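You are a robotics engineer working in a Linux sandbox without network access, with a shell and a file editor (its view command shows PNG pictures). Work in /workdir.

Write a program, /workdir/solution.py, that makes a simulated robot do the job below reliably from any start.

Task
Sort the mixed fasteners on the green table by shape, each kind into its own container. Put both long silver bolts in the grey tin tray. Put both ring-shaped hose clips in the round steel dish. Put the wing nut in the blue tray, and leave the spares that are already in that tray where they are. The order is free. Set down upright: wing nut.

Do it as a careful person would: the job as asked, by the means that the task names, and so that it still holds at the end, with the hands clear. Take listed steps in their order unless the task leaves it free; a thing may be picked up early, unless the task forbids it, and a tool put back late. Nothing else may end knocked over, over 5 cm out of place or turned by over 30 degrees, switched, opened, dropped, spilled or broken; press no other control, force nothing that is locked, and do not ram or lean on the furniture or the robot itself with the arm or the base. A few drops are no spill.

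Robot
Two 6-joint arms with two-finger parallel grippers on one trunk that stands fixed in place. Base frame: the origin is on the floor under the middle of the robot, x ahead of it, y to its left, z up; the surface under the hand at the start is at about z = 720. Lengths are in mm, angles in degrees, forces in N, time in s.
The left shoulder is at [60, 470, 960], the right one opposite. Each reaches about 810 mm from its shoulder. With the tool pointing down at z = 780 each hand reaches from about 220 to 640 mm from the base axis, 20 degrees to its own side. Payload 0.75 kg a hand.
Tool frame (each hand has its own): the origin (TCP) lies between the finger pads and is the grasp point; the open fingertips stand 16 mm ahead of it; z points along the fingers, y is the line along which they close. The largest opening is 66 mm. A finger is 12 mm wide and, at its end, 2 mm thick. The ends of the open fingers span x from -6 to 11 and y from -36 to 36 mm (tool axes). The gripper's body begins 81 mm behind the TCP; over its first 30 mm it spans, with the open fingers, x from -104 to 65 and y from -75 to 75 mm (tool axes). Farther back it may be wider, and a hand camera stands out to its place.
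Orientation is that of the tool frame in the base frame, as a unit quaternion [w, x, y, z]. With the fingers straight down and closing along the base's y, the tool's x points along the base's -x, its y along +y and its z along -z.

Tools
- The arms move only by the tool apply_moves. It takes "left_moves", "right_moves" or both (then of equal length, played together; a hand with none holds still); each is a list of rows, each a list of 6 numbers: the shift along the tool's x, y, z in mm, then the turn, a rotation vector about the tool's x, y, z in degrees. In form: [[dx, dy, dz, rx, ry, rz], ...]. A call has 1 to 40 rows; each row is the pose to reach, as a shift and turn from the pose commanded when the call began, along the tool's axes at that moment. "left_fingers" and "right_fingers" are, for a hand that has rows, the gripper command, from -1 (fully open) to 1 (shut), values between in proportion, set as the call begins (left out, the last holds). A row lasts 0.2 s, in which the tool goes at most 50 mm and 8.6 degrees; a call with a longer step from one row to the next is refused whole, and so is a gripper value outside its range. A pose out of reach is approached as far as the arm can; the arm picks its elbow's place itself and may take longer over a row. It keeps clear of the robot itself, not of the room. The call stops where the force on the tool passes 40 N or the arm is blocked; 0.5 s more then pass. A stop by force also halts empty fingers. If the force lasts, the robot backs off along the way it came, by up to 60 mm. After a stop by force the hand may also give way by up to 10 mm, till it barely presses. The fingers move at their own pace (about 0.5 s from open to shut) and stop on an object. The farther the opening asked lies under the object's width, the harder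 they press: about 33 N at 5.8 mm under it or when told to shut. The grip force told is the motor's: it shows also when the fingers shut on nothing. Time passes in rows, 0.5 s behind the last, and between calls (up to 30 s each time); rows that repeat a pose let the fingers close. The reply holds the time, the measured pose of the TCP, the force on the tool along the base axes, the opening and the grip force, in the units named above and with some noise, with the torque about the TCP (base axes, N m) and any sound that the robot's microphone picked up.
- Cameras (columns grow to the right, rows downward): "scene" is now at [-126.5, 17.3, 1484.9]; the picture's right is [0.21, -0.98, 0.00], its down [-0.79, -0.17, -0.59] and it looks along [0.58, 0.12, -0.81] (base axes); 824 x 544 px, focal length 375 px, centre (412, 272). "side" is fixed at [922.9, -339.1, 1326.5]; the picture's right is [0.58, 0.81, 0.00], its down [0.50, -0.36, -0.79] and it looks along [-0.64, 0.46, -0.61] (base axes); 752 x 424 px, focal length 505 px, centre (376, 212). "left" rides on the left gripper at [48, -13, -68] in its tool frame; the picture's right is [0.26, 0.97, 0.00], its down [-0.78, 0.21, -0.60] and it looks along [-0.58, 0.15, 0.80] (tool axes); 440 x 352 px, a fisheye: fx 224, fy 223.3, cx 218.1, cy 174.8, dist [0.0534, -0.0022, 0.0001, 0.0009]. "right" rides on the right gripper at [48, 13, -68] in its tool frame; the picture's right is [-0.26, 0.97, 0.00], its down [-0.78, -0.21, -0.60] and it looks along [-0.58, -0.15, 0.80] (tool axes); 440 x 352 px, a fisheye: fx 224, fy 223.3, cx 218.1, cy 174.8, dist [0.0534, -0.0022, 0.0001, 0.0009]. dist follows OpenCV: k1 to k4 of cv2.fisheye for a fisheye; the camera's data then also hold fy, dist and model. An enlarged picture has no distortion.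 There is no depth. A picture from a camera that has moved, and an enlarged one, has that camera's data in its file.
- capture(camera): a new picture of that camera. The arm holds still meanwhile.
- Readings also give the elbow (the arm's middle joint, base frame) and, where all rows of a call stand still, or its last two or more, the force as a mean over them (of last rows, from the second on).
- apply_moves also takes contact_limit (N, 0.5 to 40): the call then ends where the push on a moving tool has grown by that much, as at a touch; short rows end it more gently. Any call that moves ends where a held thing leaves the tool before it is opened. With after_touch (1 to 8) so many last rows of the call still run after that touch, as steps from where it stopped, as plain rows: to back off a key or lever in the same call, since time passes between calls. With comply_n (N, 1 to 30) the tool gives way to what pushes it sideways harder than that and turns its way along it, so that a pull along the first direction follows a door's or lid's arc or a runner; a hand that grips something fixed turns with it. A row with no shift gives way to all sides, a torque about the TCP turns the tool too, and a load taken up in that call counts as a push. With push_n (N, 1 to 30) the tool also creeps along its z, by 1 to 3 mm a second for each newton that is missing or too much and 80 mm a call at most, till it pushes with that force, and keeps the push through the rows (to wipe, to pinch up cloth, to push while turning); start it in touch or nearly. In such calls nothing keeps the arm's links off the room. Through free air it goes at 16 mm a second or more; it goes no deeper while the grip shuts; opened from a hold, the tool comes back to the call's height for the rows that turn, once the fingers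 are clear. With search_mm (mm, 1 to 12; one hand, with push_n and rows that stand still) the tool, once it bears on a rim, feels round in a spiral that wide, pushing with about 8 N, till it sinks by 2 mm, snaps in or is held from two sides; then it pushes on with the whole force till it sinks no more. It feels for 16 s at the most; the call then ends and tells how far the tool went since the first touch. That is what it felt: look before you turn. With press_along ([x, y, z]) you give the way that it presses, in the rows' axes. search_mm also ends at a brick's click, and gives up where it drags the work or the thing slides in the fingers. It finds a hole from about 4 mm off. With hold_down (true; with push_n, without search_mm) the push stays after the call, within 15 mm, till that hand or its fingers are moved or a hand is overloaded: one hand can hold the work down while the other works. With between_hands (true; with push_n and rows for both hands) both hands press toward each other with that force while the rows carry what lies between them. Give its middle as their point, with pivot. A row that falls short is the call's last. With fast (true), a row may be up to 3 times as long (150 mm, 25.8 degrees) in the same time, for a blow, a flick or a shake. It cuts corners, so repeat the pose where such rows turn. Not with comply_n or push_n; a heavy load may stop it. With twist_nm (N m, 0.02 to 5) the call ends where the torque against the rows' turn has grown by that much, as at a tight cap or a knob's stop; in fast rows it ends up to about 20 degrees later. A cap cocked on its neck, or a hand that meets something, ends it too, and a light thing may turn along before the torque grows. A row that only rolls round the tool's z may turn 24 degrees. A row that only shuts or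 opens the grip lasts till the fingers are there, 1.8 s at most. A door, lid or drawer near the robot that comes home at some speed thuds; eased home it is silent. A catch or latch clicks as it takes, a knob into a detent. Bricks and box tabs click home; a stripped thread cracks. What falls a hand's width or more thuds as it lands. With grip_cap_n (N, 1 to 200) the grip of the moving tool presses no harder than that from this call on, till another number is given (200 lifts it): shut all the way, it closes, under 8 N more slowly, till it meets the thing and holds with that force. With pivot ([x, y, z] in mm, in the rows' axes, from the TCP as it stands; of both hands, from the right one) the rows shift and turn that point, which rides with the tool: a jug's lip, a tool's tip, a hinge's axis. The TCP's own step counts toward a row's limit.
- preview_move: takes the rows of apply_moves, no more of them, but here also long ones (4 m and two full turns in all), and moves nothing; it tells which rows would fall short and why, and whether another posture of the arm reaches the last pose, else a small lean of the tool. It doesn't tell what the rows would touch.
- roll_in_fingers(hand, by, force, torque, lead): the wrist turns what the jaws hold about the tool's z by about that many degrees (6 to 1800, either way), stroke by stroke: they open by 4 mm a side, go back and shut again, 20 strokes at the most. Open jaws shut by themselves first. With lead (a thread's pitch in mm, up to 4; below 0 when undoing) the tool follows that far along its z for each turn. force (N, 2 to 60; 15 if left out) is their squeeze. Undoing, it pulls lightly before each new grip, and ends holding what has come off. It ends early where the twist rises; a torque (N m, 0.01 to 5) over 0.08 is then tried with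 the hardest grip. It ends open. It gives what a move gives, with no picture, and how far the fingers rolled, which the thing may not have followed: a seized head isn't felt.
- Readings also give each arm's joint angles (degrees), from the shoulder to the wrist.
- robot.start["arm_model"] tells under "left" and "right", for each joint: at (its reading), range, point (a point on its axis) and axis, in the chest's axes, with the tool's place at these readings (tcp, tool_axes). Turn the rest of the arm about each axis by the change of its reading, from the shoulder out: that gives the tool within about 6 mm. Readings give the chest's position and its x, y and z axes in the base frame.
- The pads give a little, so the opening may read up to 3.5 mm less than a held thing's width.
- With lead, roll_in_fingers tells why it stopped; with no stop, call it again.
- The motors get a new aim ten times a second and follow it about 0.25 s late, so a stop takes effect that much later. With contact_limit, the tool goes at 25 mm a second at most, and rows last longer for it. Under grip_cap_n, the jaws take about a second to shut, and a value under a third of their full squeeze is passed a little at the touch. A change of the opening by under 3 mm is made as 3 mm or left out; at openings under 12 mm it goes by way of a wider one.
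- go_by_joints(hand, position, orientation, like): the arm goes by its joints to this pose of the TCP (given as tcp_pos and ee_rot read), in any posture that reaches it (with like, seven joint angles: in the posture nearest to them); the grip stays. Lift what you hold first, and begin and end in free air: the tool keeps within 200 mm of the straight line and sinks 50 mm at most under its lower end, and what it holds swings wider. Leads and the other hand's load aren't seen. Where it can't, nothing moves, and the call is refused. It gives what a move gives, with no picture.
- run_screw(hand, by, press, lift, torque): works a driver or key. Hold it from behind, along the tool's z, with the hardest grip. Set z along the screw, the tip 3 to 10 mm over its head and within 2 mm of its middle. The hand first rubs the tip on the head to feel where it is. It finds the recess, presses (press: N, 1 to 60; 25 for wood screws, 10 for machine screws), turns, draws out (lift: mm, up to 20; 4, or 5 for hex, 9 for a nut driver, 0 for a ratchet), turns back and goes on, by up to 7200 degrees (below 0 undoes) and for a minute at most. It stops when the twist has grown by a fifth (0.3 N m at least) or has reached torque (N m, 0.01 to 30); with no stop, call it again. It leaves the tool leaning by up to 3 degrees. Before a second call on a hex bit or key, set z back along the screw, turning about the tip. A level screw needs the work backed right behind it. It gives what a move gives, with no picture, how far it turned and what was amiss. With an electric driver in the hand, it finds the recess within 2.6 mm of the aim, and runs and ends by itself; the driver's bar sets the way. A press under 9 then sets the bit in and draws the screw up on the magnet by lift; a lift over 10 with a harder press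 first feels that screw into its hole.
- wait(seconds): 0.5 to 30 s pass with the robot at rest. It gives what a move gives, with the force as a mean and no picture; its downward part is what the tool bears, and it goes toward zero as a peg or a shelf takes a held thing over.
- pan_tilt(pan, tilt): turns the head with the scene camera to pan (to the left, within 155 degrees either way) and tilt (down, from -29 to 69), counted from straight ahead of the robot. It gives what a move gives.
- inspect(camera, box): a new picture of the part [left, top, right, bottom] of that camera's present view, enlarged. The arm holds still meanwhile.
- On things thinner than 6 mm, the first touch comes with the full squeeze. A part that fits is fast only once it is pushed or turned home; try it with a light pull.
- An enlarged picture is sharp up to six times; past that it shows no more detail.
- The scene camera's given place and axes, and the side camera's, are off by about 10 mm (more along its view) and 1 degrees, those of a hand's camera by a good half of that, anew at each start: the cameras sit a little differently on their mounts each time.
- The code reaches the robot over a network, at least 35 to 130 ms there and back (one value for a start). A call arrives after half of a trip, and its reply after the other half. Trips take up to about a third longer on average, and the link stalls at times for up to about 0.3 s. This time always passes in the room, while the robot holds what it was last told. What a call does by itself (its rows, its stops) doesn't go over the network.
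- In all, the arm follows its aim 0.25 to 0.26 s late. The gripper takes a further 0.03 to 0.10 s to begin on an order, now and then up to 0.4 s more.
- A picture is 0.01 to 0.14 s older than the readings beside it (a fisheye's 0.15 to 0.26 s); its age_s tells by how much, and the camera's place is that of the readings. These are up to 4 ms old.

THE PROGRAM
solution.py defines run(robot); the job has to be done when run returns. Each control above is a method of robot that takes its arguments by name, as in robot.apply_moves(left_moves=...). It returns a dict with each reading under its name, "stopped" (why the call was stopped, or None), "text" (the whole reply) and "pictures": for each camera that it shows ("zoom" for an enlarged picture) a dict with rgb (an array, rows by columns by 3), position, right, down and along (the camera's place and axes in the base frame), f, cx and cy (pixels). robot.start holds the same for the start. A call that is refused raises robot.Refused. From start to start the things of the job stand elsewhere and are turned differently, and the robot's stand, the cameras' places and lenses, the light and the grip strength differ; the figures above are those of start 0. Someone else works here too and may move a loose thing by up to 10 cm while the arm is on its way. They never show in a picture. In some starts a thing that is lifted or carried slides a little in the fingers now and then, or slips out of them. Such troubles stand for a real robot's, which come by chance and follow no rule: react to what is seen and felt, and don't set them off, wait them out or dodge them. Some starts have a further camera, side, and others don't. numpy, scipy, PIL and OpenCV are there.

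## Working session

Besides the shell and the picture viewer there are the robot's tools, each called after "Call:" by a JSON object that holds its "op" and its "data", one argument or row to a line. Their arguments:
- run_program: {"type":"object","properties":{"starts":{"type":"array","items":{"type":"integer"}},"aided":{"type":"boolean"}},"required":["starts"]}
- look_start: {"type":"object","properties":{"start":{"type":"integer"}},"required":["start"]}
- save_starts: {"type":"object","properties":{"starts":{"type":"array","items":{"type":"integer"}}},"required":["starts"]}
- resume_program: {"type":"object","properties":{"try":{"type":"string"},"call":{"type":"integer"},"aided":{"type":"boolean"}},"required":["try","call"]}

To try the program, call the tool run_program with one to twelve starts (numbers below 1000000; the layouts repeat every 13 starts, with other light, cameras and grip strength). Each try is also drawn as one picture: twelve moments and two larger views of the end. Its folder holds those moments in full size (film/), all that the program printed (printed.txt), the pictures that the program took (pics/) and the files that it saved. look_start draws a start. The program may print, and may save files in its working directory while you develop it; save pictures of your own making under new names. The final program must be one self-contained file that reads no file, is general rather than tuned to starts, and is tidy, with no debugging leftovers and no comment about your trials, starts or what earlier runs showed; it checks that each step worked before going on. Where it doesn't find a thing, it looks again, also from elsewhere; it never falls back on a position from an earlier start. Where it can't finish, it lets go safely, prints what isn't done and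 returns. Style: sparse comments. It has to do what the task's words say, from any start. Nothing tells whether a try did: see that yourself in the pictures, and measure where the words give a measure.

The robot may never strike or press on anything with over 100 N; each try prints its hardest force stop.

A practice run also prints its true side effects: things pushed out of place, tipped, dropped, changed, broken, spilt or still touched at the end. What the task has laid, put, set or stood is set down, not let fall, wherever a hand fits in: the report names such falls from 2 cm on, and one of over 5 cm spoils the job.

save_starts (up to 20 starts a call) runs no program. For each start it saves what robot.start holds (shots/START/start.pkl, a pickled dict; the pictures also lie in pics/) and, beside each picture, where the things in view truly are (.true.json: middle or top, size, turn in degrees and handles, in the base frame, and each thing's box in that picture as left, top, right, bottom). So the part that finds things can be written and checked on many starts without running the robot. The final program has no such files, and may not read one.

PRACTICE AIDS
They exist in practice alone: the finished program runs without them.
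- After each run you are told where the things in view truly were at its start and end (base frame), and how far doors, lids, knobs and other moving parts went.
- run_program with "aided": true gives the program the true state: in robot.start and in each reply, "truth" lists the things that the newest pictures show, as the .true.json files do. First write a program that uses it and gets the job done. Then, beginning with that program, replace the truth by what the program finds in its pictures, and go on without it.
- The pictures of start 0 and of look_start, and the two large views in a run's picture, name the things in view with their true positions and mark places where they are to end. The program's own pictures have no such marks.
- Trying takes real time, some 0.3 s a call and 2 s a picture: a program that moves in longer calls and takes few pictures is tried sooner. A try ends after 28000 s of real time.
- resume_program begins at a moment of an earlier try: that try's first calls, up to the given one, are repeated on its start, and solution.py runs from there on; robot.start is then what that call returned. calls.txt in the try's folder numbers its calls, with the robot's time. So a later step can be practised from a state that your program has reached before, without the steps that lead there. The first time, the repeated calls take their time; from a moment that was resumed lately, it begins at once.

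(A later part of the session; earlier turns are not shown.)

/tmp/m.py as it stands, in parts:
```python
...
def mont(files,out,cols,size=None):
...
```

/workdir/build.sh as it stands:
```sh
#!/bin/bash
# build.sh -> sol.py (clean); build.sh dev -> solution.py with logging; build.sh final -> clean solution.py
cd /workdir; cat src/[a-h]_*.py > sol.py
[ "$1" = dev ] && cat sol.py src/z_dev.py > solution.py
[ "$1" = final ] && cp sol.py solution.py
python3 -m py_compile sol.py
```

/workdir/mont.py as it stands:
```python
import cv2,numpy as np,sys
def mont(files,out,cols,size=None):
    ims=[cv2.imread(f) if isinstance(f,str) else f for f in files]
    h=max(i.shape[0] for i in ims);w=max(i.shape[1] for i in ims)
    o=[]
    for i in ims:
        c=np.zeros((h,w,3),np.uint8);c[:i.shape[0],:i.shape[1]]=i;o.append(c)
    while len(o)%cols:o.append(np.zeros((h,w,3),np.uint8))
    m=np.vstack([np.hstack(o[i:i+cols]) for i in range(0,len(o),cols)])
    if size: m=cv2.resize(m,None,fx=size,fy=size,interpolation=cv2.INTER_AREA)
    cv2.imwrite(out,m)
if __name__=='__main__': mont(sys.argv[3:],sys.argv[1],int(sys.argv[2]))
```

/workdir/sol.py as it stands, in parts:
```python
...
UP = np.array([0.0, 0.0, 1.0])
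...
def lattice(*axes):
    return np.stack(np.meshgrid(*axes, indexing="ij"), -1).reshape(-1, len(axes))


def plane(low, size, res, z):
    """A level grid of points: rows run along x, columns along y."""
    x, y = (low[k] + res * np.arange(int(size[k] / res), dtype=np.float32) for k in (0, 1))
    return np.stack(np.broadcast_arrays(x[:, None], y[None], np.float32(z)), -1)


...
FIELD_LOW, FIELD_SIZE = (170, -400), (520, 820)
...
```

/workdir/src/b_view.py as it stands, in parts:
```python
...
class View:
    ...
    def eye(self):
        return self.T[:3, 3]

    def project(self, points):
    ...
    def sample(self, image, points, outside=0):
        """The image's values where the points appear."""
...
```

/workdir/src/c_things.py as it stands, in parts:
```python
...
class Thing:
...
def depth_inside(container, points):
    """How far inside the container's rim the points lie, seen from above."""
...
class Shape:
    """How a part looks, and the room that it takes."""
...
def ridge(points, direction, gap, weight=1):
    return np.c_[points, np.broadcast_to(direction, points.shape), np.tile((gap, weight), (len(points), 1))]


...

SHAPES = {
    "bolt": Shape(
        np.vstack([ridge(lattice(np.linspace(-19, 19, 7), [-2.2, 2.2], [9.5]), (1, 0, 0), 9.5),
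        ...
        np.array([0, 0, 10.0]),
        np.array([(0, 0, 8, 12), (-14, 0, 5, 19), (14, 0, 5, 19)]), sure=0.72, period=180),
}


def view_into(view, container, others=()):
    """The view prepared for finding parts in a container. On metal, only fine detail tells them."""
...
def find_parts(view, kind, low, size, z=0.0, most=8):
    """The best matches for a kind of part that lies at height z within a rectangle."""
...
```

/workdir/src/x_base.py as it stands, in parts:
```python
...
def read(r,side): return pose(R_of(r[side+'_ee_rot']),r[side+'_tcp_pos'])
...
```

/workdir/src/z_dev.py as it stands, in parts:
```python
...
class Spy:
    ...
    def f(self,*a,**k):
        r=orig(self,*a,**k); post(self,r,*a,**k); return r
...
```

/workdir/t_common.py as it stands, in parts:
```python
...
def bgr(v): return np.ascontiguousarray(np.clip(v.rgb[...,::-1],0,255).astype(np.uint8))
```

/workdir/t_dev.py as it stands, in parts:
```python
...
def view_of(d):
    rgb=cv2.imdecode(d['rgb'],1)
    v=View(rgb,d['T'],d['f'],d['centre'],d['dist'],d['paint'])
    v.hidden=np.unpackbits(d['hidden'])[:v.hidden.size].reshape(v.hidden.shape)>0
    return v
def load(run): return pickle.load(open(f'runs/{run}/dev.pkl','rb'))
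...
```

```bash
cd /workdir && cat t_dev.py t_common.py t_looks.py t_tops.py; ls runs/019_start101
```

```text
from t_common import *
def view_of(d):
    rgb=cv2.imdecode(d['rgb'],1)
    v=View(rgb,d['T'],d['f'],d['centre'],d['dist'],d['paint'])
    v.hidden=np.unpackbits(d['hidden'])[:v.hidden.size].reshape(v.hidden.shape)>0
    return v
def load(run): return pickle.load(open(f'runs/{run}/dev.pkl','rb'))
def dots(im,v,pts,c=(0,0,255),r=2):
    for p in v.project(np.asarray(pts,float)): cv2.circle(im,(int(np.clip(p[0],-99,9999)),int(np.clip(p[1],-99,9999))),r,c,-1)
import sys,glob,pickle,time
from sol import *
from mont import mont
np.set_printoptions(precision=1,suppress=True,linewidth=200)
NAMES={'tin scrap tray':'tin tray','steel parts dish':'steel dish','blue spares tray':'blue tray'}
def logs(): return sorted(glob.glob('runs/003*/log.pkl')+glob.glob('runs/006*/log.pkl'),key=lambda f:int(f.split('start')[1].split('/')[0])%13)
def tiles_of(log): return [View.of(r) for k,a,r in log if k=='pic' and a[2]=='tile']
def truth_of(log): return [(NAMES.get(t['name'],t['name']),np.array(t['centre']),t.get('yaw')) for t in log[0][2]['truth']]
CAL=pickle.load(open('cal.pkl','rb')) if glob.glob('cal.pkl') else {}
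def top_of(f,log):
    top=stitch(tiles_of(log)); tilt,sc=CAL[f]
    top.T=nudged(top.T,np.r_[0,0,0,tilt,0]); top.T[2,3]/=sc
    return top
def truth_map(top,log):
    """truth moved into the map frame by a rigid fit on the containers"""
    tr=truth_of(log); d={n:c for n,c,y in tr}
    B=np.array([find_container(top,k)[0].at[:2] for k in CONTAINERS]); A=np.array([d[k][:2] for k in CONTAINERS])
    a=(A-A.mean(0))@[1,1j]; b=(B-B.mean(0))@[1,1j]; th=np.angle((b*a.conj()).sum())
    out=[]
    for n,c,y in tr:
        p=((c[:2]-A.mean(0))@[1,1j])*np.exp(1j*th); p=np.array([p.real,p.imag])+B.mean(0)
        y=(y or 0)+np.degrees(th)
        if n=='hose clip': y-=90; p=p-3.5*heading(y)[:2]
        out.append(Thing(n,np.r_[p,0],wrap(y)))
    return out
def bgr(v): return np.ascontiguousarray(np.clip(v.rgb[...,::-1],0,255).astype(np.uint8))
from t_dev import *
import re
# t_looks.py run:call ... : the hand pictures of those calls
ims=[]
for a in sys.argv[1:]:
    run,calls=a.split(':')
    nums=[int(l.split()[1]) for l in open(f'runs/{run}/dev.txt') if l.startswith('   look')]
    looks=[e for e in load(run) if e[0]=='look']
    for c in calls.split(','):
        e=looks[nums.index(int(c))]; v=view_of(e[2]); im=bgr(v)
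        if e[5] is not None: dots(im,v,e[5][None])
        ims.append(cv2.resize(im,None,fx=.8,fy=.8,interpolation=cv2.INTER_AREA))
mont(ims,'v/looks.png',4)
from t_dev import *
# t_tops.py run x y half [indices]: crops of the surveys
run=sys.argv[1]; c=np.array([float(a) for a in sys.argv[2:4]]); h=float(sys.argv[4])
T=[e for e in load(run) if e[0]=='top']; idx=[int(a) for a in sys.argv[5:]] or range(len(T))
ims=[]
for i in idx:
    v=view_of(T[i][1]); g=plane(c-h,(2*h,2*h),2*h/330,5)
    ims.append(np.clip(v.sample(v.rgb,g),0,255).astype(np.uint8)[::-1,::-1,::-1])
mont(ims,'v/tops.png',4)
calls.txt
dev.pkl
dev.txt
film
film.png
pics
printed.txt
solution.py
```

```bash
cd /workdir && ./build.sh && grep -n "look\|nut\|spot" runs/015_start33/dev.txt | cut -c1-330 | tail -24; python3 - <<'E'
import pickle
s=pickle.load(open('/workdir/shots/0/start.pkl','rb'))
for j in s['arm_model']['left']['joints'] if 'joints' in s['arm_model']['left'] else [s['arm_model']['left']]: print(j)
E
```

```text
5: plan wing nut left 33 [387. 187.  10. -55.  24. -12.] [599. 118.  11. -30.  24.   0.]
6:   look 27 z62 err [ 2.5 -6.4  1.3] dfix [-7.3 -2.7 -2.4 -0.6  2.  -1.4] w31.0
7:   look 29 z30 err [-0.7 -1.4 -0.5] dfix [ 0.1 -0.8 -0.1 -0.3  0.  -0. ] w31.0
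8:   look 33 z10 err [ 1.9 -0.   1.2] dfix [-0.4 -0.2  0.2 -0.1  0.  -0. ] w30.8
10:spot [385.  189.5  30.  -54.4   0.  -50. ] -146.83669600772757
13:nut [{'name': 'wing nut', 'centre': [368.0, 165.0, 725.0], 'size': [38.0, 12.0, 19.0], 'yaw': 131.0, 'tilt': 114, 'foot_top_z': [716.0, 735.0]}]
14:   look 51 z62 err [-7.1  2.4 -0.3] dfix [ 6.2  3.3  2.3  1.2 -1.5  1.1] w57.6
15:   look 53 z36 err [-0.5  0.1 -0.7] dfix [-0.3 -0.1 -0.3  0.   0.1 -0.1] w57.6
16:   look 57 z62 err [-2.2 -0.4 -1.3] dfix [-0.2 -0.4  0.3 -0.2 -0.3  0.1] w57.6
17:   look 59 z36 err [-2.7 -0.6 -0.8] dfix [-0.1  0.2 -0.5 -0.   0.1 -0.1] w57.6
18:   look 63 z62 err [ 0.7 -0.6  2.2] dfix [ 0.4 -0.7 -0.1  0.2 -0.3  0.1] w57.6
19:   look 65 z36 err [-0.6  0.7 -0.2] dfix [-0.4 -0.2  0.1 -0.1  0.  -0.1] w57.6
20:   look 69 z62 err [1.  1.6 1.2] dfix [ 2.   1.6  1.3  0.6 -0.7  0.5] w57.6
21:   look 71 z36 err [-0.6 -0.1  0.8] dfix [-0.1  0.1 -0.   0.   0.  -0.1] w57.6
{'at': [19.01, 8.19, 0.0, 82.53, -0.07, 89.84, 18.95], 'range': [[-175.0, 175.0], [-104.0, 70.0], [0.0, 0.0], [2.0, 178.0], [-175.0, 175.0], [-105.0, 126.0], [-175.0, 175.0]], 'point': [[60.0, 470.0, -48.0], [60.0, 470.0, 0.0], [60.0, 470.0, 0.0], [156.2, 436.9, 288.4], [345.2, 371.7, 285.9], [439.8, 339.2, 284.6], [438.8, 339.6, 179.9]], 'axis': [[0.0, 0.0, -1.0], [0.3257, 0.9455, 0.0], [0.0, 0.0, 0.0], [0.3257, 0.9455, 0.0], [-0.9454, 0.3257, 0.0127], [0.3257, 0.9455, 0.0013], [0.009, -0.0044, 1.0]], 'slides': [False, False, False, False, False, False, False], 'tcp': [438.1, 340.1, 84.9], 'tool_axes': [[-1.0, 0.0002, 0.0082], [0.0002, 1.0, 0.0044], [-0.0082, 0.0044, -1.0]]}
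```

```bash
cd /workdir && cat > /tmp/a.py <<'E'
import sys; sys.path.insert(0,'/workdir')
from t_dev import *
looks=[e for e in load('015_start33') if e[0]=='look']
ims=[]
for e in looks:
    v=view_of(e[2]); uv=v.project(e[5][None]+5*UP)[0]; s=v.f[0]/np.linalg.norm(e[5]-v.eye); h=int(32*s)
    im=cv2.getRectSubPix(bgr(v),(2*h,2*h),tuple(map(float,uv)))
    ims.append(cv2.resize(im,(380,380),interpolation=cv2.INTER_CUBIC)); print(e[5],v.eye,s)
mont(ims,'v/a.png',4)
E
python3 /tmp/a.py
```

```text
[386.9 187.2   0. ] [350.1 240.2 116.3] 2.2376307335370007
[386.6 187.8   0. ] [349.8 244.4  83.1] 2.824273231246415
[385.7 188.8   0. ] [350.6 243.9  64.3] 3.3092921861083124
[368. 165.   0.] [380.7 207.8 138.3] 2.0858216035341464
[368. 165.   0.] [378.4 204.3 111. ] 2.5627053584513475
[368. 165.   0.] [332.4 188.7 136.1] 2.1223405188631093
[368. 165.   0.] [333.5 188.8 111.3] 2.5441832595118155
[368. 165.   0.] [336.  140.7 139.5] 2.0868981773584063
[368. 165.   0.] [334.4 141.9 111.4] 2.5494805714512694
[368. 165.   0.] [360.7 161.7 148.2] 2.0971827540991246
[368. 165.   0.] [359.7 162.5 122. ] 2.56581158296433
```

View /workdir/v/a.png

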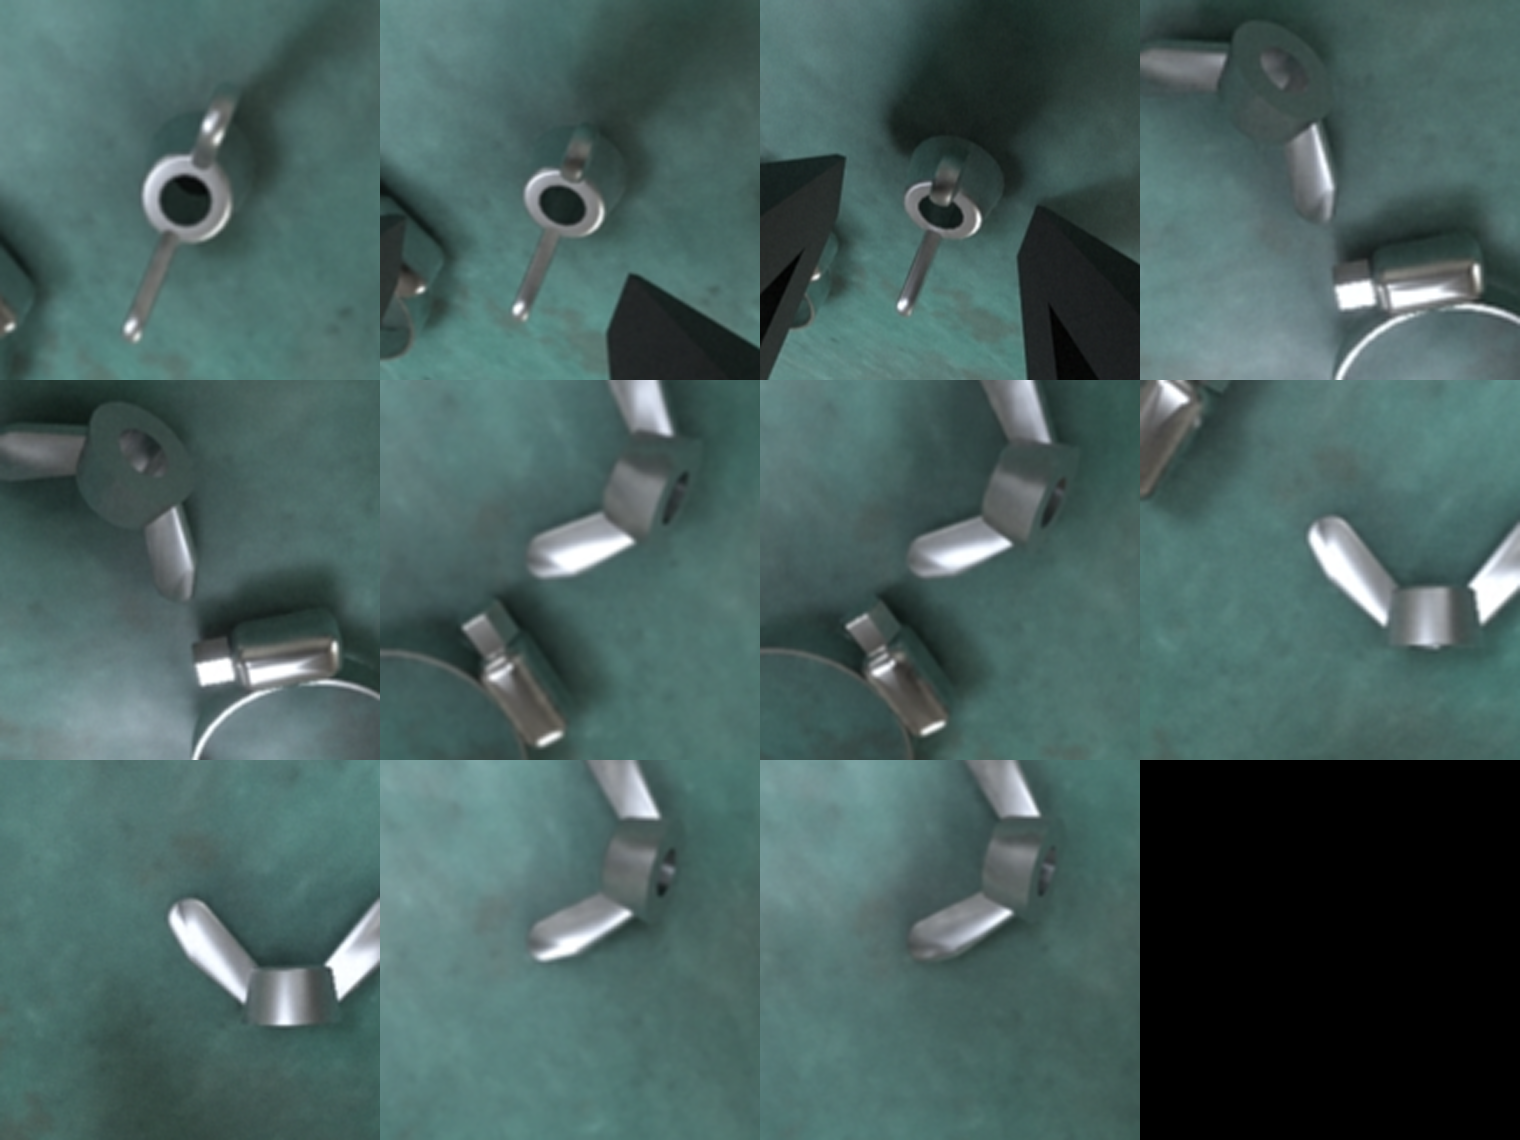

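```bash
cd /workdir && cat > /tmp/a.py <<'E'
import sys; sys.path.insert(0,'/workdir')
from t_dev import *
looks=[e for e in load('015_start33') if e[0]=='look']
ims=[]
c=np.array([384.,168.])
for z in (2,6):
  for e in [looks[i] for i in (4,6,8,10)]:
    v=view_of(e[2]); g=plane(c-30,(60,60),0.15,z)
    im=np.ascontiguousarray(np.clip(v.sample(v.rgb,g),0,255).astype(np.uint8)[...,::-1])
    for k in range(0,400,int(10/0.15+.5)): cv2.line(im,(k,0),(k,399),(0,255,255),1); cv2.line(im,(0,k),(399,k),(0,255,255),1)
    ims.append(im)
mont(ims,'v/a.png',4)
E
python3 /tmp/a.py
```

```text
(no output)
```

View /workdir/v/a.png

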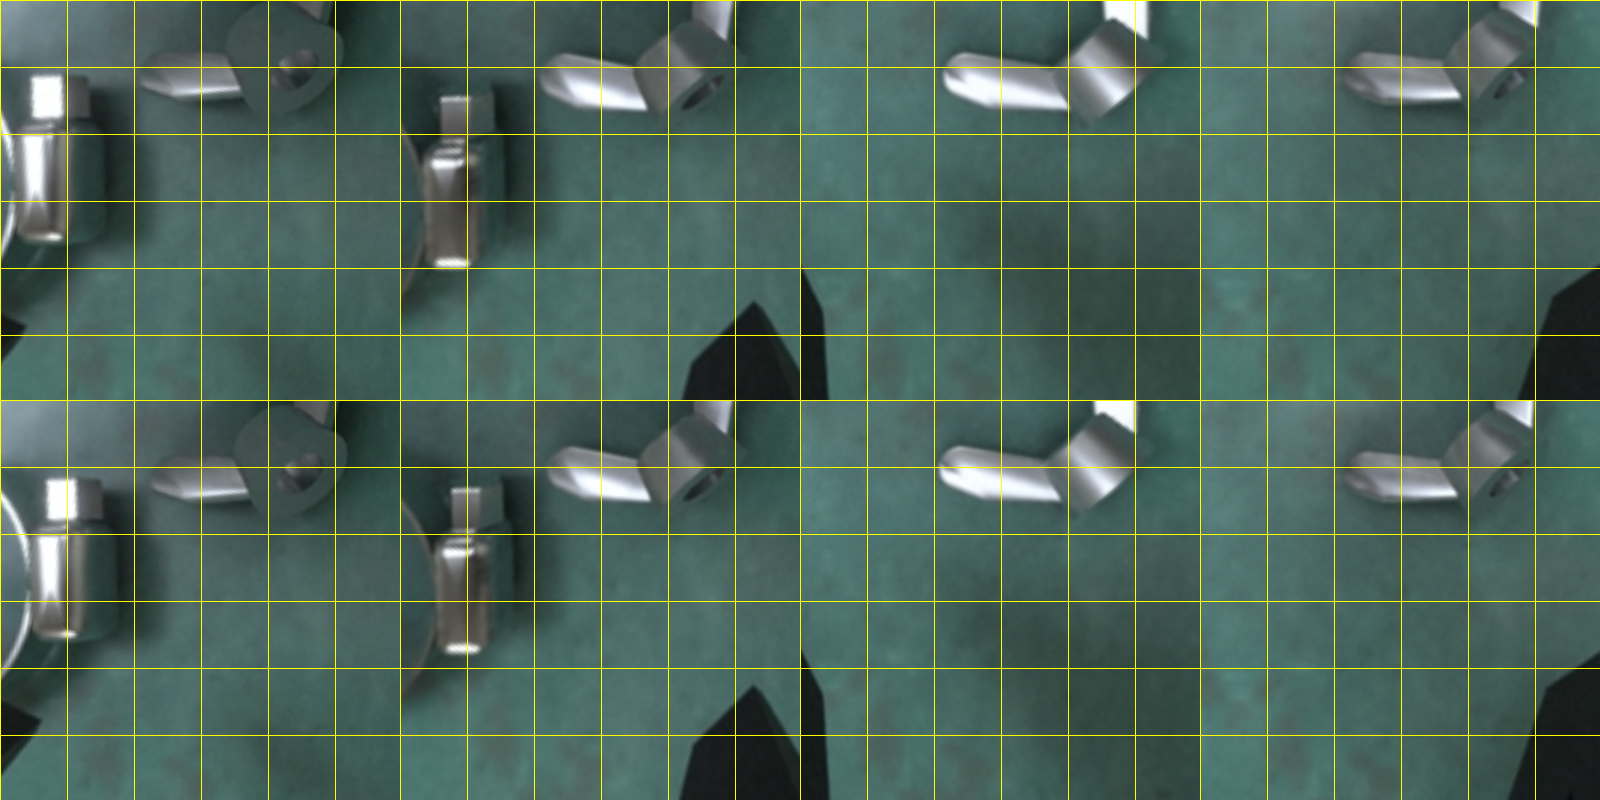

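```bash
cd /workdir && sed -i 's/c=np.array(\[384.,168.\])/c=np.array([358.,178.])/' /tmp/a.py && python3 /tmp/a.py
```

```text
(no output)
```

View /workdir/v/a.png

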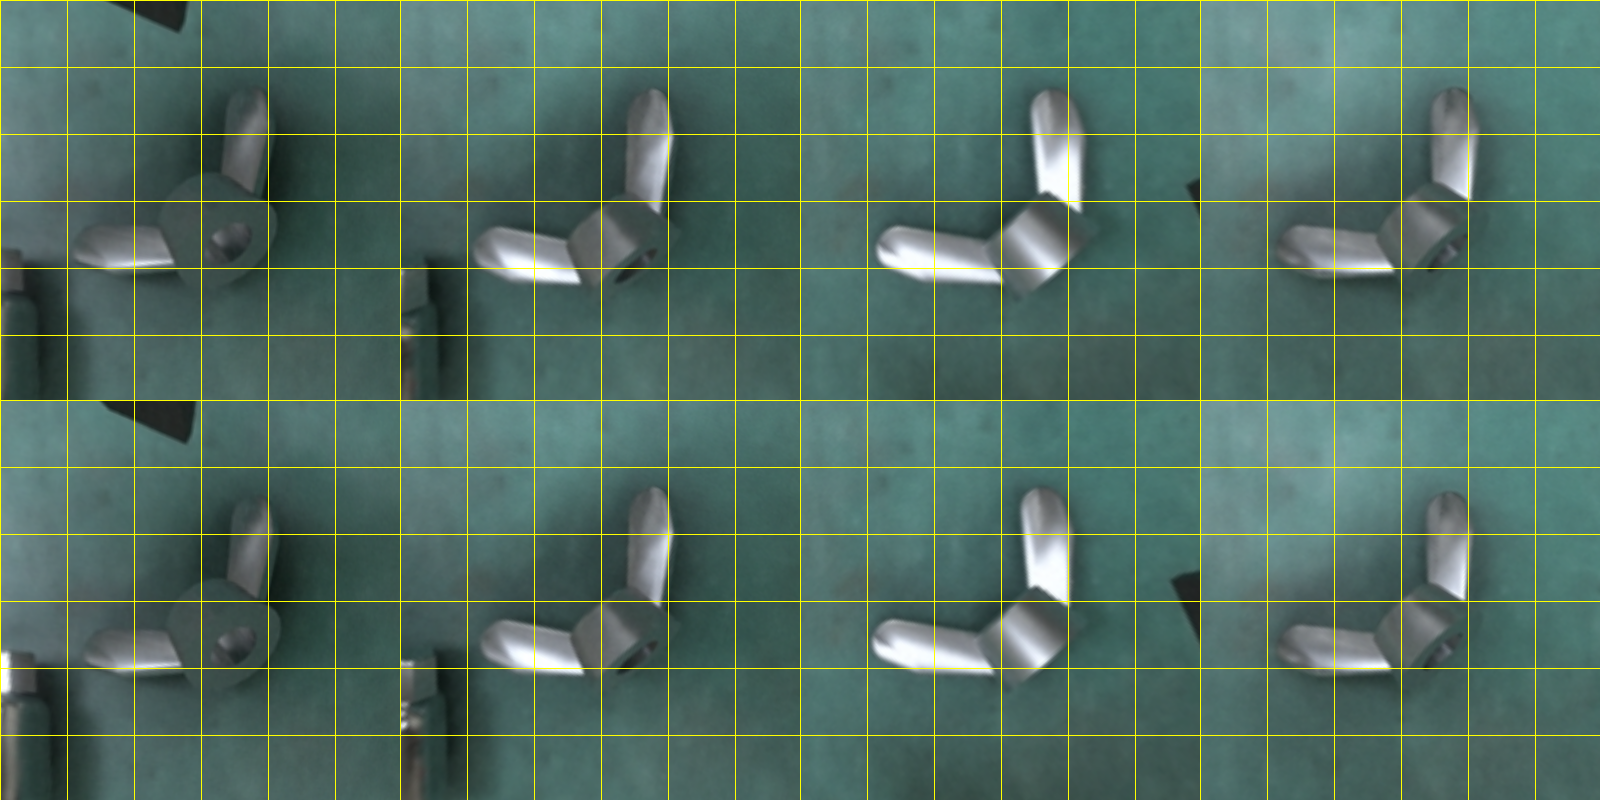

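```bash
cd /workdir && cp -r src src_bak2 && python3 - <<'E'
import re
p='src/c_things.py'; s=open(p).read()
s=s.replace('''        np.array([(0, 0, 8, 12), (-14, 0, 5, 19), (14, 0, 5, 19)]), sure=0.72, period=180),
}''','''        np.array([(0, 0, 8, 12), (-14, 0, 5, 19), (14, 0, 5, 19)]), sure=0.72, period=180),
    "fallen nut": Shape(
        np.vstack([lying_wing(1), lying_wing(-1)]), np.array([-3.5, 12.6, 4.5]),
        np.array([(-12, 0, 8, 15), (-3, -13, 7, 8), (-3, 13, 7, 8)]), sure=0.72),
}''')
s=s.replace('''SHAPES = {
''','''def lying_wing(side):
    """One wing of a nut that lies on its side, with the bare table past its tip."""
    along, across = np.array([0.72, 0.64 * side, -0.27]), np.array([-0.66, 0.75 * side, 0])
    wing, past = (np.array([0, 15.7 * side, 3.2]) + lattice(steps, [-1.2, 1.2]) @ [along, across]
                  for steps in (np.arange(-11, 1.1, 3), [6.0]))
    return np.vstack([ridge(wing, along, 6.2), ridge(past, along, 6.2, weight=-1.5)])


SHAPES = {
''')
open(p,'w').write(s)
E
./build.sh; cat > t_fallen.py <<'E'
from t_dev import *
for run in sys.argv[1:]:
    for e in load(run):
        if e[0]=='top':
            v=view_of(e[1]); low,size=FIELD_LOW,FIELD_SIZE; tag='top '
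        else:
            if e[5] is None: continue
            v=view_of(e[2]); low,size=e[5][:2]-50,(100,100); tag='z%3.0f'%v.eye[2]
        r={k:find_parts(v,k,low,size,most=2) for k in ('wing nut','fallen nut')}
        if tag=='top ' or any(l and l[0].score>-0.2 for l in r.values()):
            print(run,tag,'  '.join('%s %s'%(k[:4],' '.join('(%.1f %.1f %.0f %.2f)'%(*p.at[:2],p.yaw,p.score) for p in l if p.score>-.3)) for k,l in r.items()))
E
python3 t_fallen.py 015_start33 019_start101
```

```text
Traceback (most recent call last):
  File "/workdir/t_fallen.py", line 8, in <module>
    v=view_of(e[2]); low,size=e[5][:2]-50,(100,100); tag='z%3.0f'%v.eye[2]
  File "/workdir/t_dev.py", line 3, in view_of
    rgb=cv2.imdecode(d['rgb'],1)
                     ~^^^^^^^
IndexError: only integers, slices (`:`), ellipsis (`...`), numpy.newaxis (`None`) and integer or boolean arrays are valid indices
```

```bash
cd /workdir && python3 - <<'E'
from t_dev import *
for e in load('015_start33'): print(e[0],len(e),[type(x).__name__ for x in e])
E
sed -i 's/^        else:$/        elif e[0]!="look": continue\n        else:/' t_fallen.py; python3 t_fallen.py 015_start33 019_start101
```

```text
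move 11 ['str', 'str', 'ndarray', 'ndarray', 'ndarray', 'ndarray', 'float64', 'float64', 'float64', 'list', 'float']
move 11 ['str', 'str', 'ndarray', 'ndarray', 'ndarray', 'ndarray', 'float64', 'float64', 'float64', 'list', 'float']
top 5 ['str', 'dict', 'dict', 'list', 'list']
move 11 ['str', 'str', 'ndarray', 'ndarray', 'ndarray', 'ndarray', 'float64', 'float64', 'float64', 'list', 'float']
look 7 ['str', 'str', 'dict', 'ndarray', 'float', 'ndarray', 'list']
move 11 ['str', 'str', 'ndarray', 'ndarray', 'ndarray', 'ndarray', 'float64', 'float64', 'float64', 'list', 'float']
look 7 ['str', 'str', 'dict', 'ndarray', 'float', 'ndarray', 'list']
move 11 ['str', 'str', 'ndarray', 'ndarray', 'ndarray', 'ndarray', 'float64', 'float64', 'float64', 'list', 'float']
move 11 ['str', 'str', 'ndarray', 'ndarray', 'ndarray', 'ndarray', 'float64', 'float64', 'float64', 'list', 'float']
move 11 ['str', 'str', 'ndarray', 'ndarray', 'ndarray', 'ndarray', 'float64', 'float64', 'float64', 'list', 'float']
look 7 ['str', 'str', 'dict', 'ndarray', 'float', 'ndarray', 'list']
move 11 ['str', 'str', 'ndarray', 'ndarray', 'ndarray', 'ndarray', 'float64', 'float64', 'float64', 'list', 'float']
move 11 ['str', 'str', 'ndarray', 'ndarray', 'ndarray', 'ndarray', 'float64', 'float64', 'float64', 'list', 'float']
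move 11 ['str', 'str', 'ndarray', 'ndarray', 'ndarray', 'ndarray', 'float64', 'float64', 'float64', 'list', 'float']
move 11 ['str', 'str', 'ndarray', 'ndarray', 'ndarray', 'ndarray', 'float64', 'float64', 'float64', 'list', 'float']
move 11 ['str', 'str', 'ndarray', 'ndarray', 'ndarray', 'ndarray', 'float64', 'float64', 'float64', 'list', 'float']
move 11 ['str', 'str', 'ndarray', 'ndarray', 'ndarray', 'ndarray', 'float64', 'float64', 'float64', 'list', 'float']
move 11 ['str', 'str', 'ndarray', 'ndarray', 'ndarray', 'ndarray', 'float64', 'float64', 'float64', 'list', 'float']
top 5 ['str', 'dict', 'dict', 'list', 'list']
move 11 ['str', 'str', 'ndarray', 'ndarray', 'ndarray', 'ndarray', 'float64', 'float64', 'float64', 'list', 'float']
look 7 ['str', 'str', 'dict', 'ndarray', 'float', 'ndarray', 'list']
move 11 ['str', 'str', 'ndarray', 'ndarray', 'ndarray', 'ndarray', 'float64', 'float64', 'float64', 'list', 'float']
look 7 ['str', 'str', 'dict', 'ndarray', 'float', 'ndarray', 'list']
move 11 ['str', 'str', 'ndarray', 'ndarray', 'ndarray', 'ndarray', 'float64', 'float64', 'float64', 'list', 'float']
move 11 ['str', 'str', 'ndarray', 'ndarray', 'ndarray', 'ndarray', 'float64', 'float64', 'float64', 'list', 'float']
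look 7 ['str', 'str', 'dict', 'ndarray', 'float', 'ndarray', 'list']
move 11 ['str', 'str', 'ndarray', 'ndarray', 'ndarray', 'ndarray', 'float64', 'float64', 'float64', 'list', 'float']
look 7 ['str', 'str', 'dict', 'ndarray', 'float', 'ndarray', 'list']
move 11 ['str', 'str', 'ndarray', 'ndarray', 'ndarray', 'ndarray', 'float64', 'float64', 'float64', 'list', 'float']
move 11 ['str', 'str', 'ndarray', 'ndarray', 'ndarray', 'ndarray', 'float64', 'float64', 'float64', 'list', 'float']
look 7 ['str', 'str', 'dict', 'ndarray', 'float', 'ndarray', 'list']
move 11 ['str', 'str', 'ndarray', 'ndarray', 'ndarray', 'ndarray', 'float64', 'float64', 'float64', 'list', 'float']
look 7 ['str', 'str', 'dict', 'ndarray', 'float', 'ndarray', 'list']
move 11 ['str', 'str', 'ndarray', 'ndarray', 'ndarray', 'ndarray', 'float64', 'float64', 'float64', 'list', 'float']
move 11 ['str', 'str', 'ndarray', 'ndarray', 'ndarray', 'ndarray', 'float64', 'float64', 'float64', 'list', 'float']
look 7 ['str', 'str', 'dict', 'ndarray', 'float', 'ndarray', 'list']
move 11 ['str', 'str', 'ndarray', 'ndarray', 'ndarray', 'ndarray', 'float64', 'float64', 'float64', 'list', 'float']
look 7 ['str', 'str', 'dict', 'ndarray', 'float', 'ndarray', 'list']
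move 11 ['str', 'str', 'ndarray', 'ndarray', 'ndarray', 'ndarray', 'float64', 'float64', 'float64', 'list', 'float']
015_start33 top  wing (386.9 187.2 125 0.14) (522.1 395.0 1 -0.17)  fall (298.0 -19.5 -29 0.07) (257.5 -101.2 -8 0.01)
015_start33 z116 wing (386.6 187.8 126 0.26) (371.4 145.4 39 -0.13)  fall (378.4 133.8 -51 -0.16) (410.1 174.4 82 -0.20)
015_start33 z 83 wing (385.7 188.8 125 0.25) (371.3 148.5 40 -0.26)  fall (377.6 140.3 -112 -0.10) (400.4 148.4 -33 -0.17)
015_start33 z 64 wing (385.0 189.5 124 0.23)  fall (388.0 169.3 -30 -0.20)
015_start33 top  wing (522.7 395.1 1 -0.18) (596.6 -396.1 17 -0.22)  fall (355.0 173.9 -138 0.28) (297.9 -19.5 -28 0.07)
015_start33 z138 wing (371.1 145.4 20 -0.19)  fall (355.6 174.2 -140 0.18) (373.8 133.9 -48 -0.08)
015_start33 z111 wing (371.1 145.6 20 -0.18)  fall (355.1 174.4 -135 0.22) (373.5 133.5 -49 -0.12)
015_start33 z136 wing (370.5 146.0 49 -0.26)  fall (355.2 174.0 -140 0.27) (378.0 136.5 -53 -0.08)
015_start33 z111 wing (370.6 146.1 46 -0.24)  fall (355.2 174.0 -139 0.28) (377.5 158.0 50 -0.00)
015_start33 z139 wing   fall (355.0 174.0 -138 0.28) (365.9 123.5 -49 -0.21)
015_start33 z111 wing   fall (355.0 174.1 -138 0.28) (353.7 198.1 151 -0.17)
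015_start33 z148 wing   fall (355.3 174.2 -138 0.26)
015_start33 z122 wing   fall (355.1 174.4 -138 0.25)
019_start101 top  wing (259.2 120.1 166 0.25) (392.6 9.8 9 -0.21)  fall (442.0 -67.8 -0 0.05) (527.4 -359.3 -83 -0.02)
019_start101 z140 wing (277.0 51.1 17 -0.25) (302.7 42.8 131 -0.29)  fall (299.6 44.4 -126 -0.05)
019_start101 z105 wing (278.7 51.1 26 -0.25) (302.4 43.4 131 -0.25)  fall (286.1 43.3 -48 -0.06)
019_start101 z 86 wing (279.7 51.8 28 -0.23)  fall (300.8 43.6 -124 -0.03) (326.4 26.9 42 -0.23)
019_start101 top  wing (259.1 120.1 166 0.25) (392.8 9.7 9 -0.19)  fall (442.3 -67.5 -1 0.05) (527.5 -359.3 -84 -0.01)
019_start101 z135 wing   fall (438.5 -58.8 -8 -0.16) (427.8 -91.7 -128 -0.21)
019_start101 z106 wing   fall (438.2 -57.2 -9 -0.18) (427.6 -92.2 -126 -0.18)
019_start101 z 86 wing   fall (434.5 -53.6 3 -0.15) (427.7 -99.1 -106 -0.16)
019_start101 top  wing (259.2 120.1 166 0.25) (392.8 9.7 9 -0.21)  fall (527.4 -359.3 -84 -0.02) (591.2 -284.8 -7 -0.11)
019_start101 z141 wing   fall (373.0 157.7 21 -0.13)
019_start101 z106 wing (358.2 160.8 55 -0.28)  fall (373.6 154.3 28 -0.15) (349.2 156.7 -121 -0.26)
019_start101 z 87 wing (362.4 172.6 86 -0.28)  fall (350.5 162.7 -139 -0.06) (373.1 153.3 26 -0.15)
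019_start101 top  wing (259.2 120.1 166 0.25) (392.6 9.8 9 -0.21)  fall (527.5 -359.3 -84 -0.01) (591.3 -284.7 -7 -0.12)
019_start101 z109 wing (260.8 119.9 165 0.21) (239.4 125.5 170 -0.29)  fall (250.8 112.7 -110 -0.13)
019_start101 z 75 wing (261.6 120.0 164 0.02)  fall (213.7 119.3 -122 -0.04) (247.8 111.3 -113 -0.16)
019_start101 z 60 wing (262.4 119.7 164 -0.18) (218.7 156.6 1 -0.25)  fall (215.1 117.2 -117 -0.11) (257.2 120.0 142 -0.18)
019_start101 top  wing (392.7 9.8 9 -0.20) (410.5 34.6 117 -0.27)  fall (272.7 89.1 -52 0.26) (527.4 -359.3 -84 -0.02)
019_start101 z204 wing   fall (523.7 -356.2 -79 -0.10)
019_start101 z205 wing (396.3 11.8 7 -0.20) (414.1 34.8 120 -0.28)  fall (395.7 19.5 14 -0.21)
019_start101 z198 wing (265.3 95.9 44 -0.25)  fall (271.7 89.6 -52 0.22)
019_start101 z185 wing   fall (231.3 -119.4 -7 0.03) (202.5 -117.5 52 -0.19)
019_start101 z195 wing (264.9 96.9 48 -0.24)  fall (272.2 89.4 -48 0.24) (249.0 92.5 -140 -0.28)
019_start101 z205 wing (410.8 19.0 19 -0.15) (390.2 33.0 48 -0.27)  fall (395.1 20.3 15 -0.17)
019_start101 z202 wing   fall (524.4 -357.4 -79 -0.11)
019_start101 z188 wing   fall (552.2 -139.8 -55 -0.16) (561.3 -117.4 125 -0.29)
019_start101 z148 wing   fall (216.1 -106.9 134 -0.16) (248.8 -80.0 48 -0.17)
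019_start101 z112 wing   fall (218.5 -108.1 144 -0.13) (245.4 -85.9 22 -0.15)
019_start101 z 96 wing   fall (218.0 -108.4 144 -0.09) (249.4 -78.3 49 -0.17)
019_start101 top  wing (392.7 9.7 9 -0.20) (397.2 32.8 38 -0.28)  fall (272.7 89.1 -52 0.26) (527.4 -359.3 -84 -0.00)
019_start101 z203 wing (396.3 11.7 8 -0.19)  fall (403.9 18.2 148 -0.22)
019_start101 z197 wing (266.0 96.9 38 -0.24)  fall (271.7 89.5 -52 0.23)
019_start101 z194 wing   fall (272.9 89.3 -48 0.22) (274.7 111.3 170 -0.26)
019_start101 z205 wing (410.8 19.0 19 -0.14) (389.6 32.1 51 -0.25)  fall (395.3 20.1 18 -0.21)
019_start101 z203 wing   fall (522.0 -244.8 33 -0.19) (554.3 -214.0 25 -0.20)
019_start101 z203 wing   fall (544.8 -343.3 -30 -0.08) (524.4 -357.4 -79 -0.11)
019_start101 z187 wing   fall (552.5 -140.0 -53 -0.16) (562.4 -117.5 127 -0.18)
019_start101 top  wing (392.8 9.8 9 -0.20) (538.4 328.0 1 -0.21)  fall (272.7 89.1 -52 0.26) (527.5 -359.3 -84 -0.01)
019_start101 z203 wing (396.8 12.0 7 -0.17) (414.6 33.7 117 -0.28)  fall (396.3 19.9 18 -0.24)
019_start101 z197 wing (266.1 96.7 37 -0.23)  fall (271.6 89.3 -52 0.21)
019_start101 z194 wing (265.3 97.5 47 -0.29)  fall (272.3 89.5 -48 0.25)
019_start101 z204 wing (410.8 19.0 18 -0.15) (389.4 31.5 55 -0.24)  fall (395.3 20.1 17 -0.18)
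019_start101 z203 wing (506.9 -236.1 122 -0.30)  fall (522.0 -244.6 34 -0.19) (554.4 -213.9 24 -0.20)
019_start101 z202 wing   fall (544.8 -343.3 -30 -0.07) (524.5 -357.5 -79 -0.11)
019_start101 z188 wing   fall (552.2 -139.8 -55 -0.16) (562.7 -117.8 125 -0.19)
```

```bash
cd /workdir && sed -i 's/(-3, 13, 7, 8)\]), sure=0.72/(-3, 13, 7, 8)]), sure=0.85/' src/c_things.py && ./build.sh && cat > /tmp/a.py <<'E'
import sys; sys.path.insert(0,'/workdir')
from t_dev import *
ims=[]
for f in sorted(glob.glob('runs/01[679]*/dev.pkl')):
    run=f.split('/')[1]
    T=[e for e in load(run) if e[0]=='top']
    for e in (T[0],T[-1]):
        v=view_of(e[1]); c=Thing(**e[2]['blue tray'])
        a=find_parts(v,'fallen nut',FIELD_LOW,FIELD_SIZE,most=2); b=find_parts(v,'fallen nut',c.at[:2]-100,(200,200),2,most=2)
        b=[p for p in b if depth_inside(c,p.at)>5]
        print(run,*['(%.0f %.0f %.2f)'%(*p.at[:2],p.score) for p in a],'| tray',*['(%.0f %.0f %.2f)'%(*p.at[:2],p.score) for p in b])
    g=plane(c.at[:2]-95,(190,190),.6,5); ims.append(np.clip(v.sample(v.rgb,g),0,255).astype(np.uint8)[::-1,::-1,::-1])
mont(ims,'v/a.png',5)
E
python3 /tmp/a.py
```

```text
016_start4 (522 -310 -0.13) (586 -236 -0.21) | tray (538 99 -0.07) (571 39 -0.16)
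016_start4 (522 -310 -0.13) (586 -235 -0.21) | tray (538 99 -0.08) (571 39 -0.17)
017_start10 (431 -69 -0.07) (516 -360 -0.13) | tray (693 92 -0.02) (653 58 -0.13)
017_start10 (516 -360 -0.12) (579 -285 -0.20) | tray (693 92 0.02) (659 52 -0.20)
017_start11 (578 -293 -0.09) (401 206 -0.12) | tray (730 138 -0.11) (703 146 -0.29)
017_start11 (578 -293 -0.09) (641 -221 -0.38) | tray (732 139 -0.08) (672 133 -0.33)
017_start12 (327 -100 -0.04) (573 -293 -0.18) | tray (594 153 -0.10) (623 90 -0.18)
017_start12 (637 -225 -0.33) (598 165 -0.74) | tray (596 164 -0.13) (623 100 -0.13)
017_start5 (570 -297 -0.28) (636 92 -0.58) | tray (634 92 -0.01) (606 46 -0.08)
017_start5 (633 93 -0.53) (605 47 -0.62) | tray (630 93 0.01) (603 46 -0.05)
017_start8 (337 -157 -0.02) (538 -355 -0.15) | tray (598 -9 -0.17) (579 -24 -0.27)
017_start8 (538 -355 -0.16) (560 -204 -0.20) | tray (597 -7 -0.11) (566 46 -0.32)
017_start9 (536 -67 -0.01) (530 -43 -0.03) | tray (702 240 -0.22) (673 244 -0.23)
017_start9 (594 -307 -0.06) (658 -232 -0.23) | tray (699 243 -0.23) (670 248 -0.23)
019_start100 (525 -71 -0.04) (519 -46 -0.06) | tray (682 232 -0.08) (662 241 -0.10)
019_start100 (607 -160 -0.20) (664 242 -0.60) | tray (686 227 -0.08) (662 241 -0.10)
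019_start101 (442 -68 -0.08) (527 -359 -0.15) | tray (704 96 0.06) (665 61 -0.07)
019_start101 (273 89 0.13) (528 -359 -0.14) | tray (704 95 0.05) (665 61 -0.08)
019_start102 (637 -228 -0.25) (646 -168 -0.45) | tray (730 128 -0.01) (676 123 -0.37)
019_start102 (424 235 0.02) (648 -160 -0.49) | tray (731 128 -0.02) (677 123 -0.36)
019_start103 (342 -100 -0.03) (592 -295 -0.07) | tray (609 156 -0.06) (641 95 -0.09)
019_start103 (592 -295 -0.07) (655 -222 -0.22) | tray (610 162 -0.07) (619 100 -0.13)
019_start104 (328 83 -0.00) (570 -298 -0.04) | tray (679 156 -0.08) (660 126 -0.36)
019_start104 (570 -298 -0.04) (634 -226 -0.18) | tray (679 155 -0.10)
019_start109 (585 -277 -0.33) (640 105 -0.57) | tray (638 105 0.00) (611 58 -0.00)
019_start109 (580 -288 -0.16) (639 105 -0.54) | tray (637 104 -0.00) (610 58 -0.06)
019_start110 (599 -287 -0.17) (610 -219 -0.56) | tray (666 92 -0.01) (697 61 -0.06)
019_start110 (599 -286 -0.16) (610 -219 -0.56) | tray (666 92 -0.01) (697 61 -0.06)
019_start111 (291 -28 -0.04) (393 182 -0.13) | tray (687 158 -0.01) (659 113 -0.11)
019_start111 (579 -223 -0.23) (587 -162 -0.56) | tray (687 158 -0.01) (658 112 -0.13)
```

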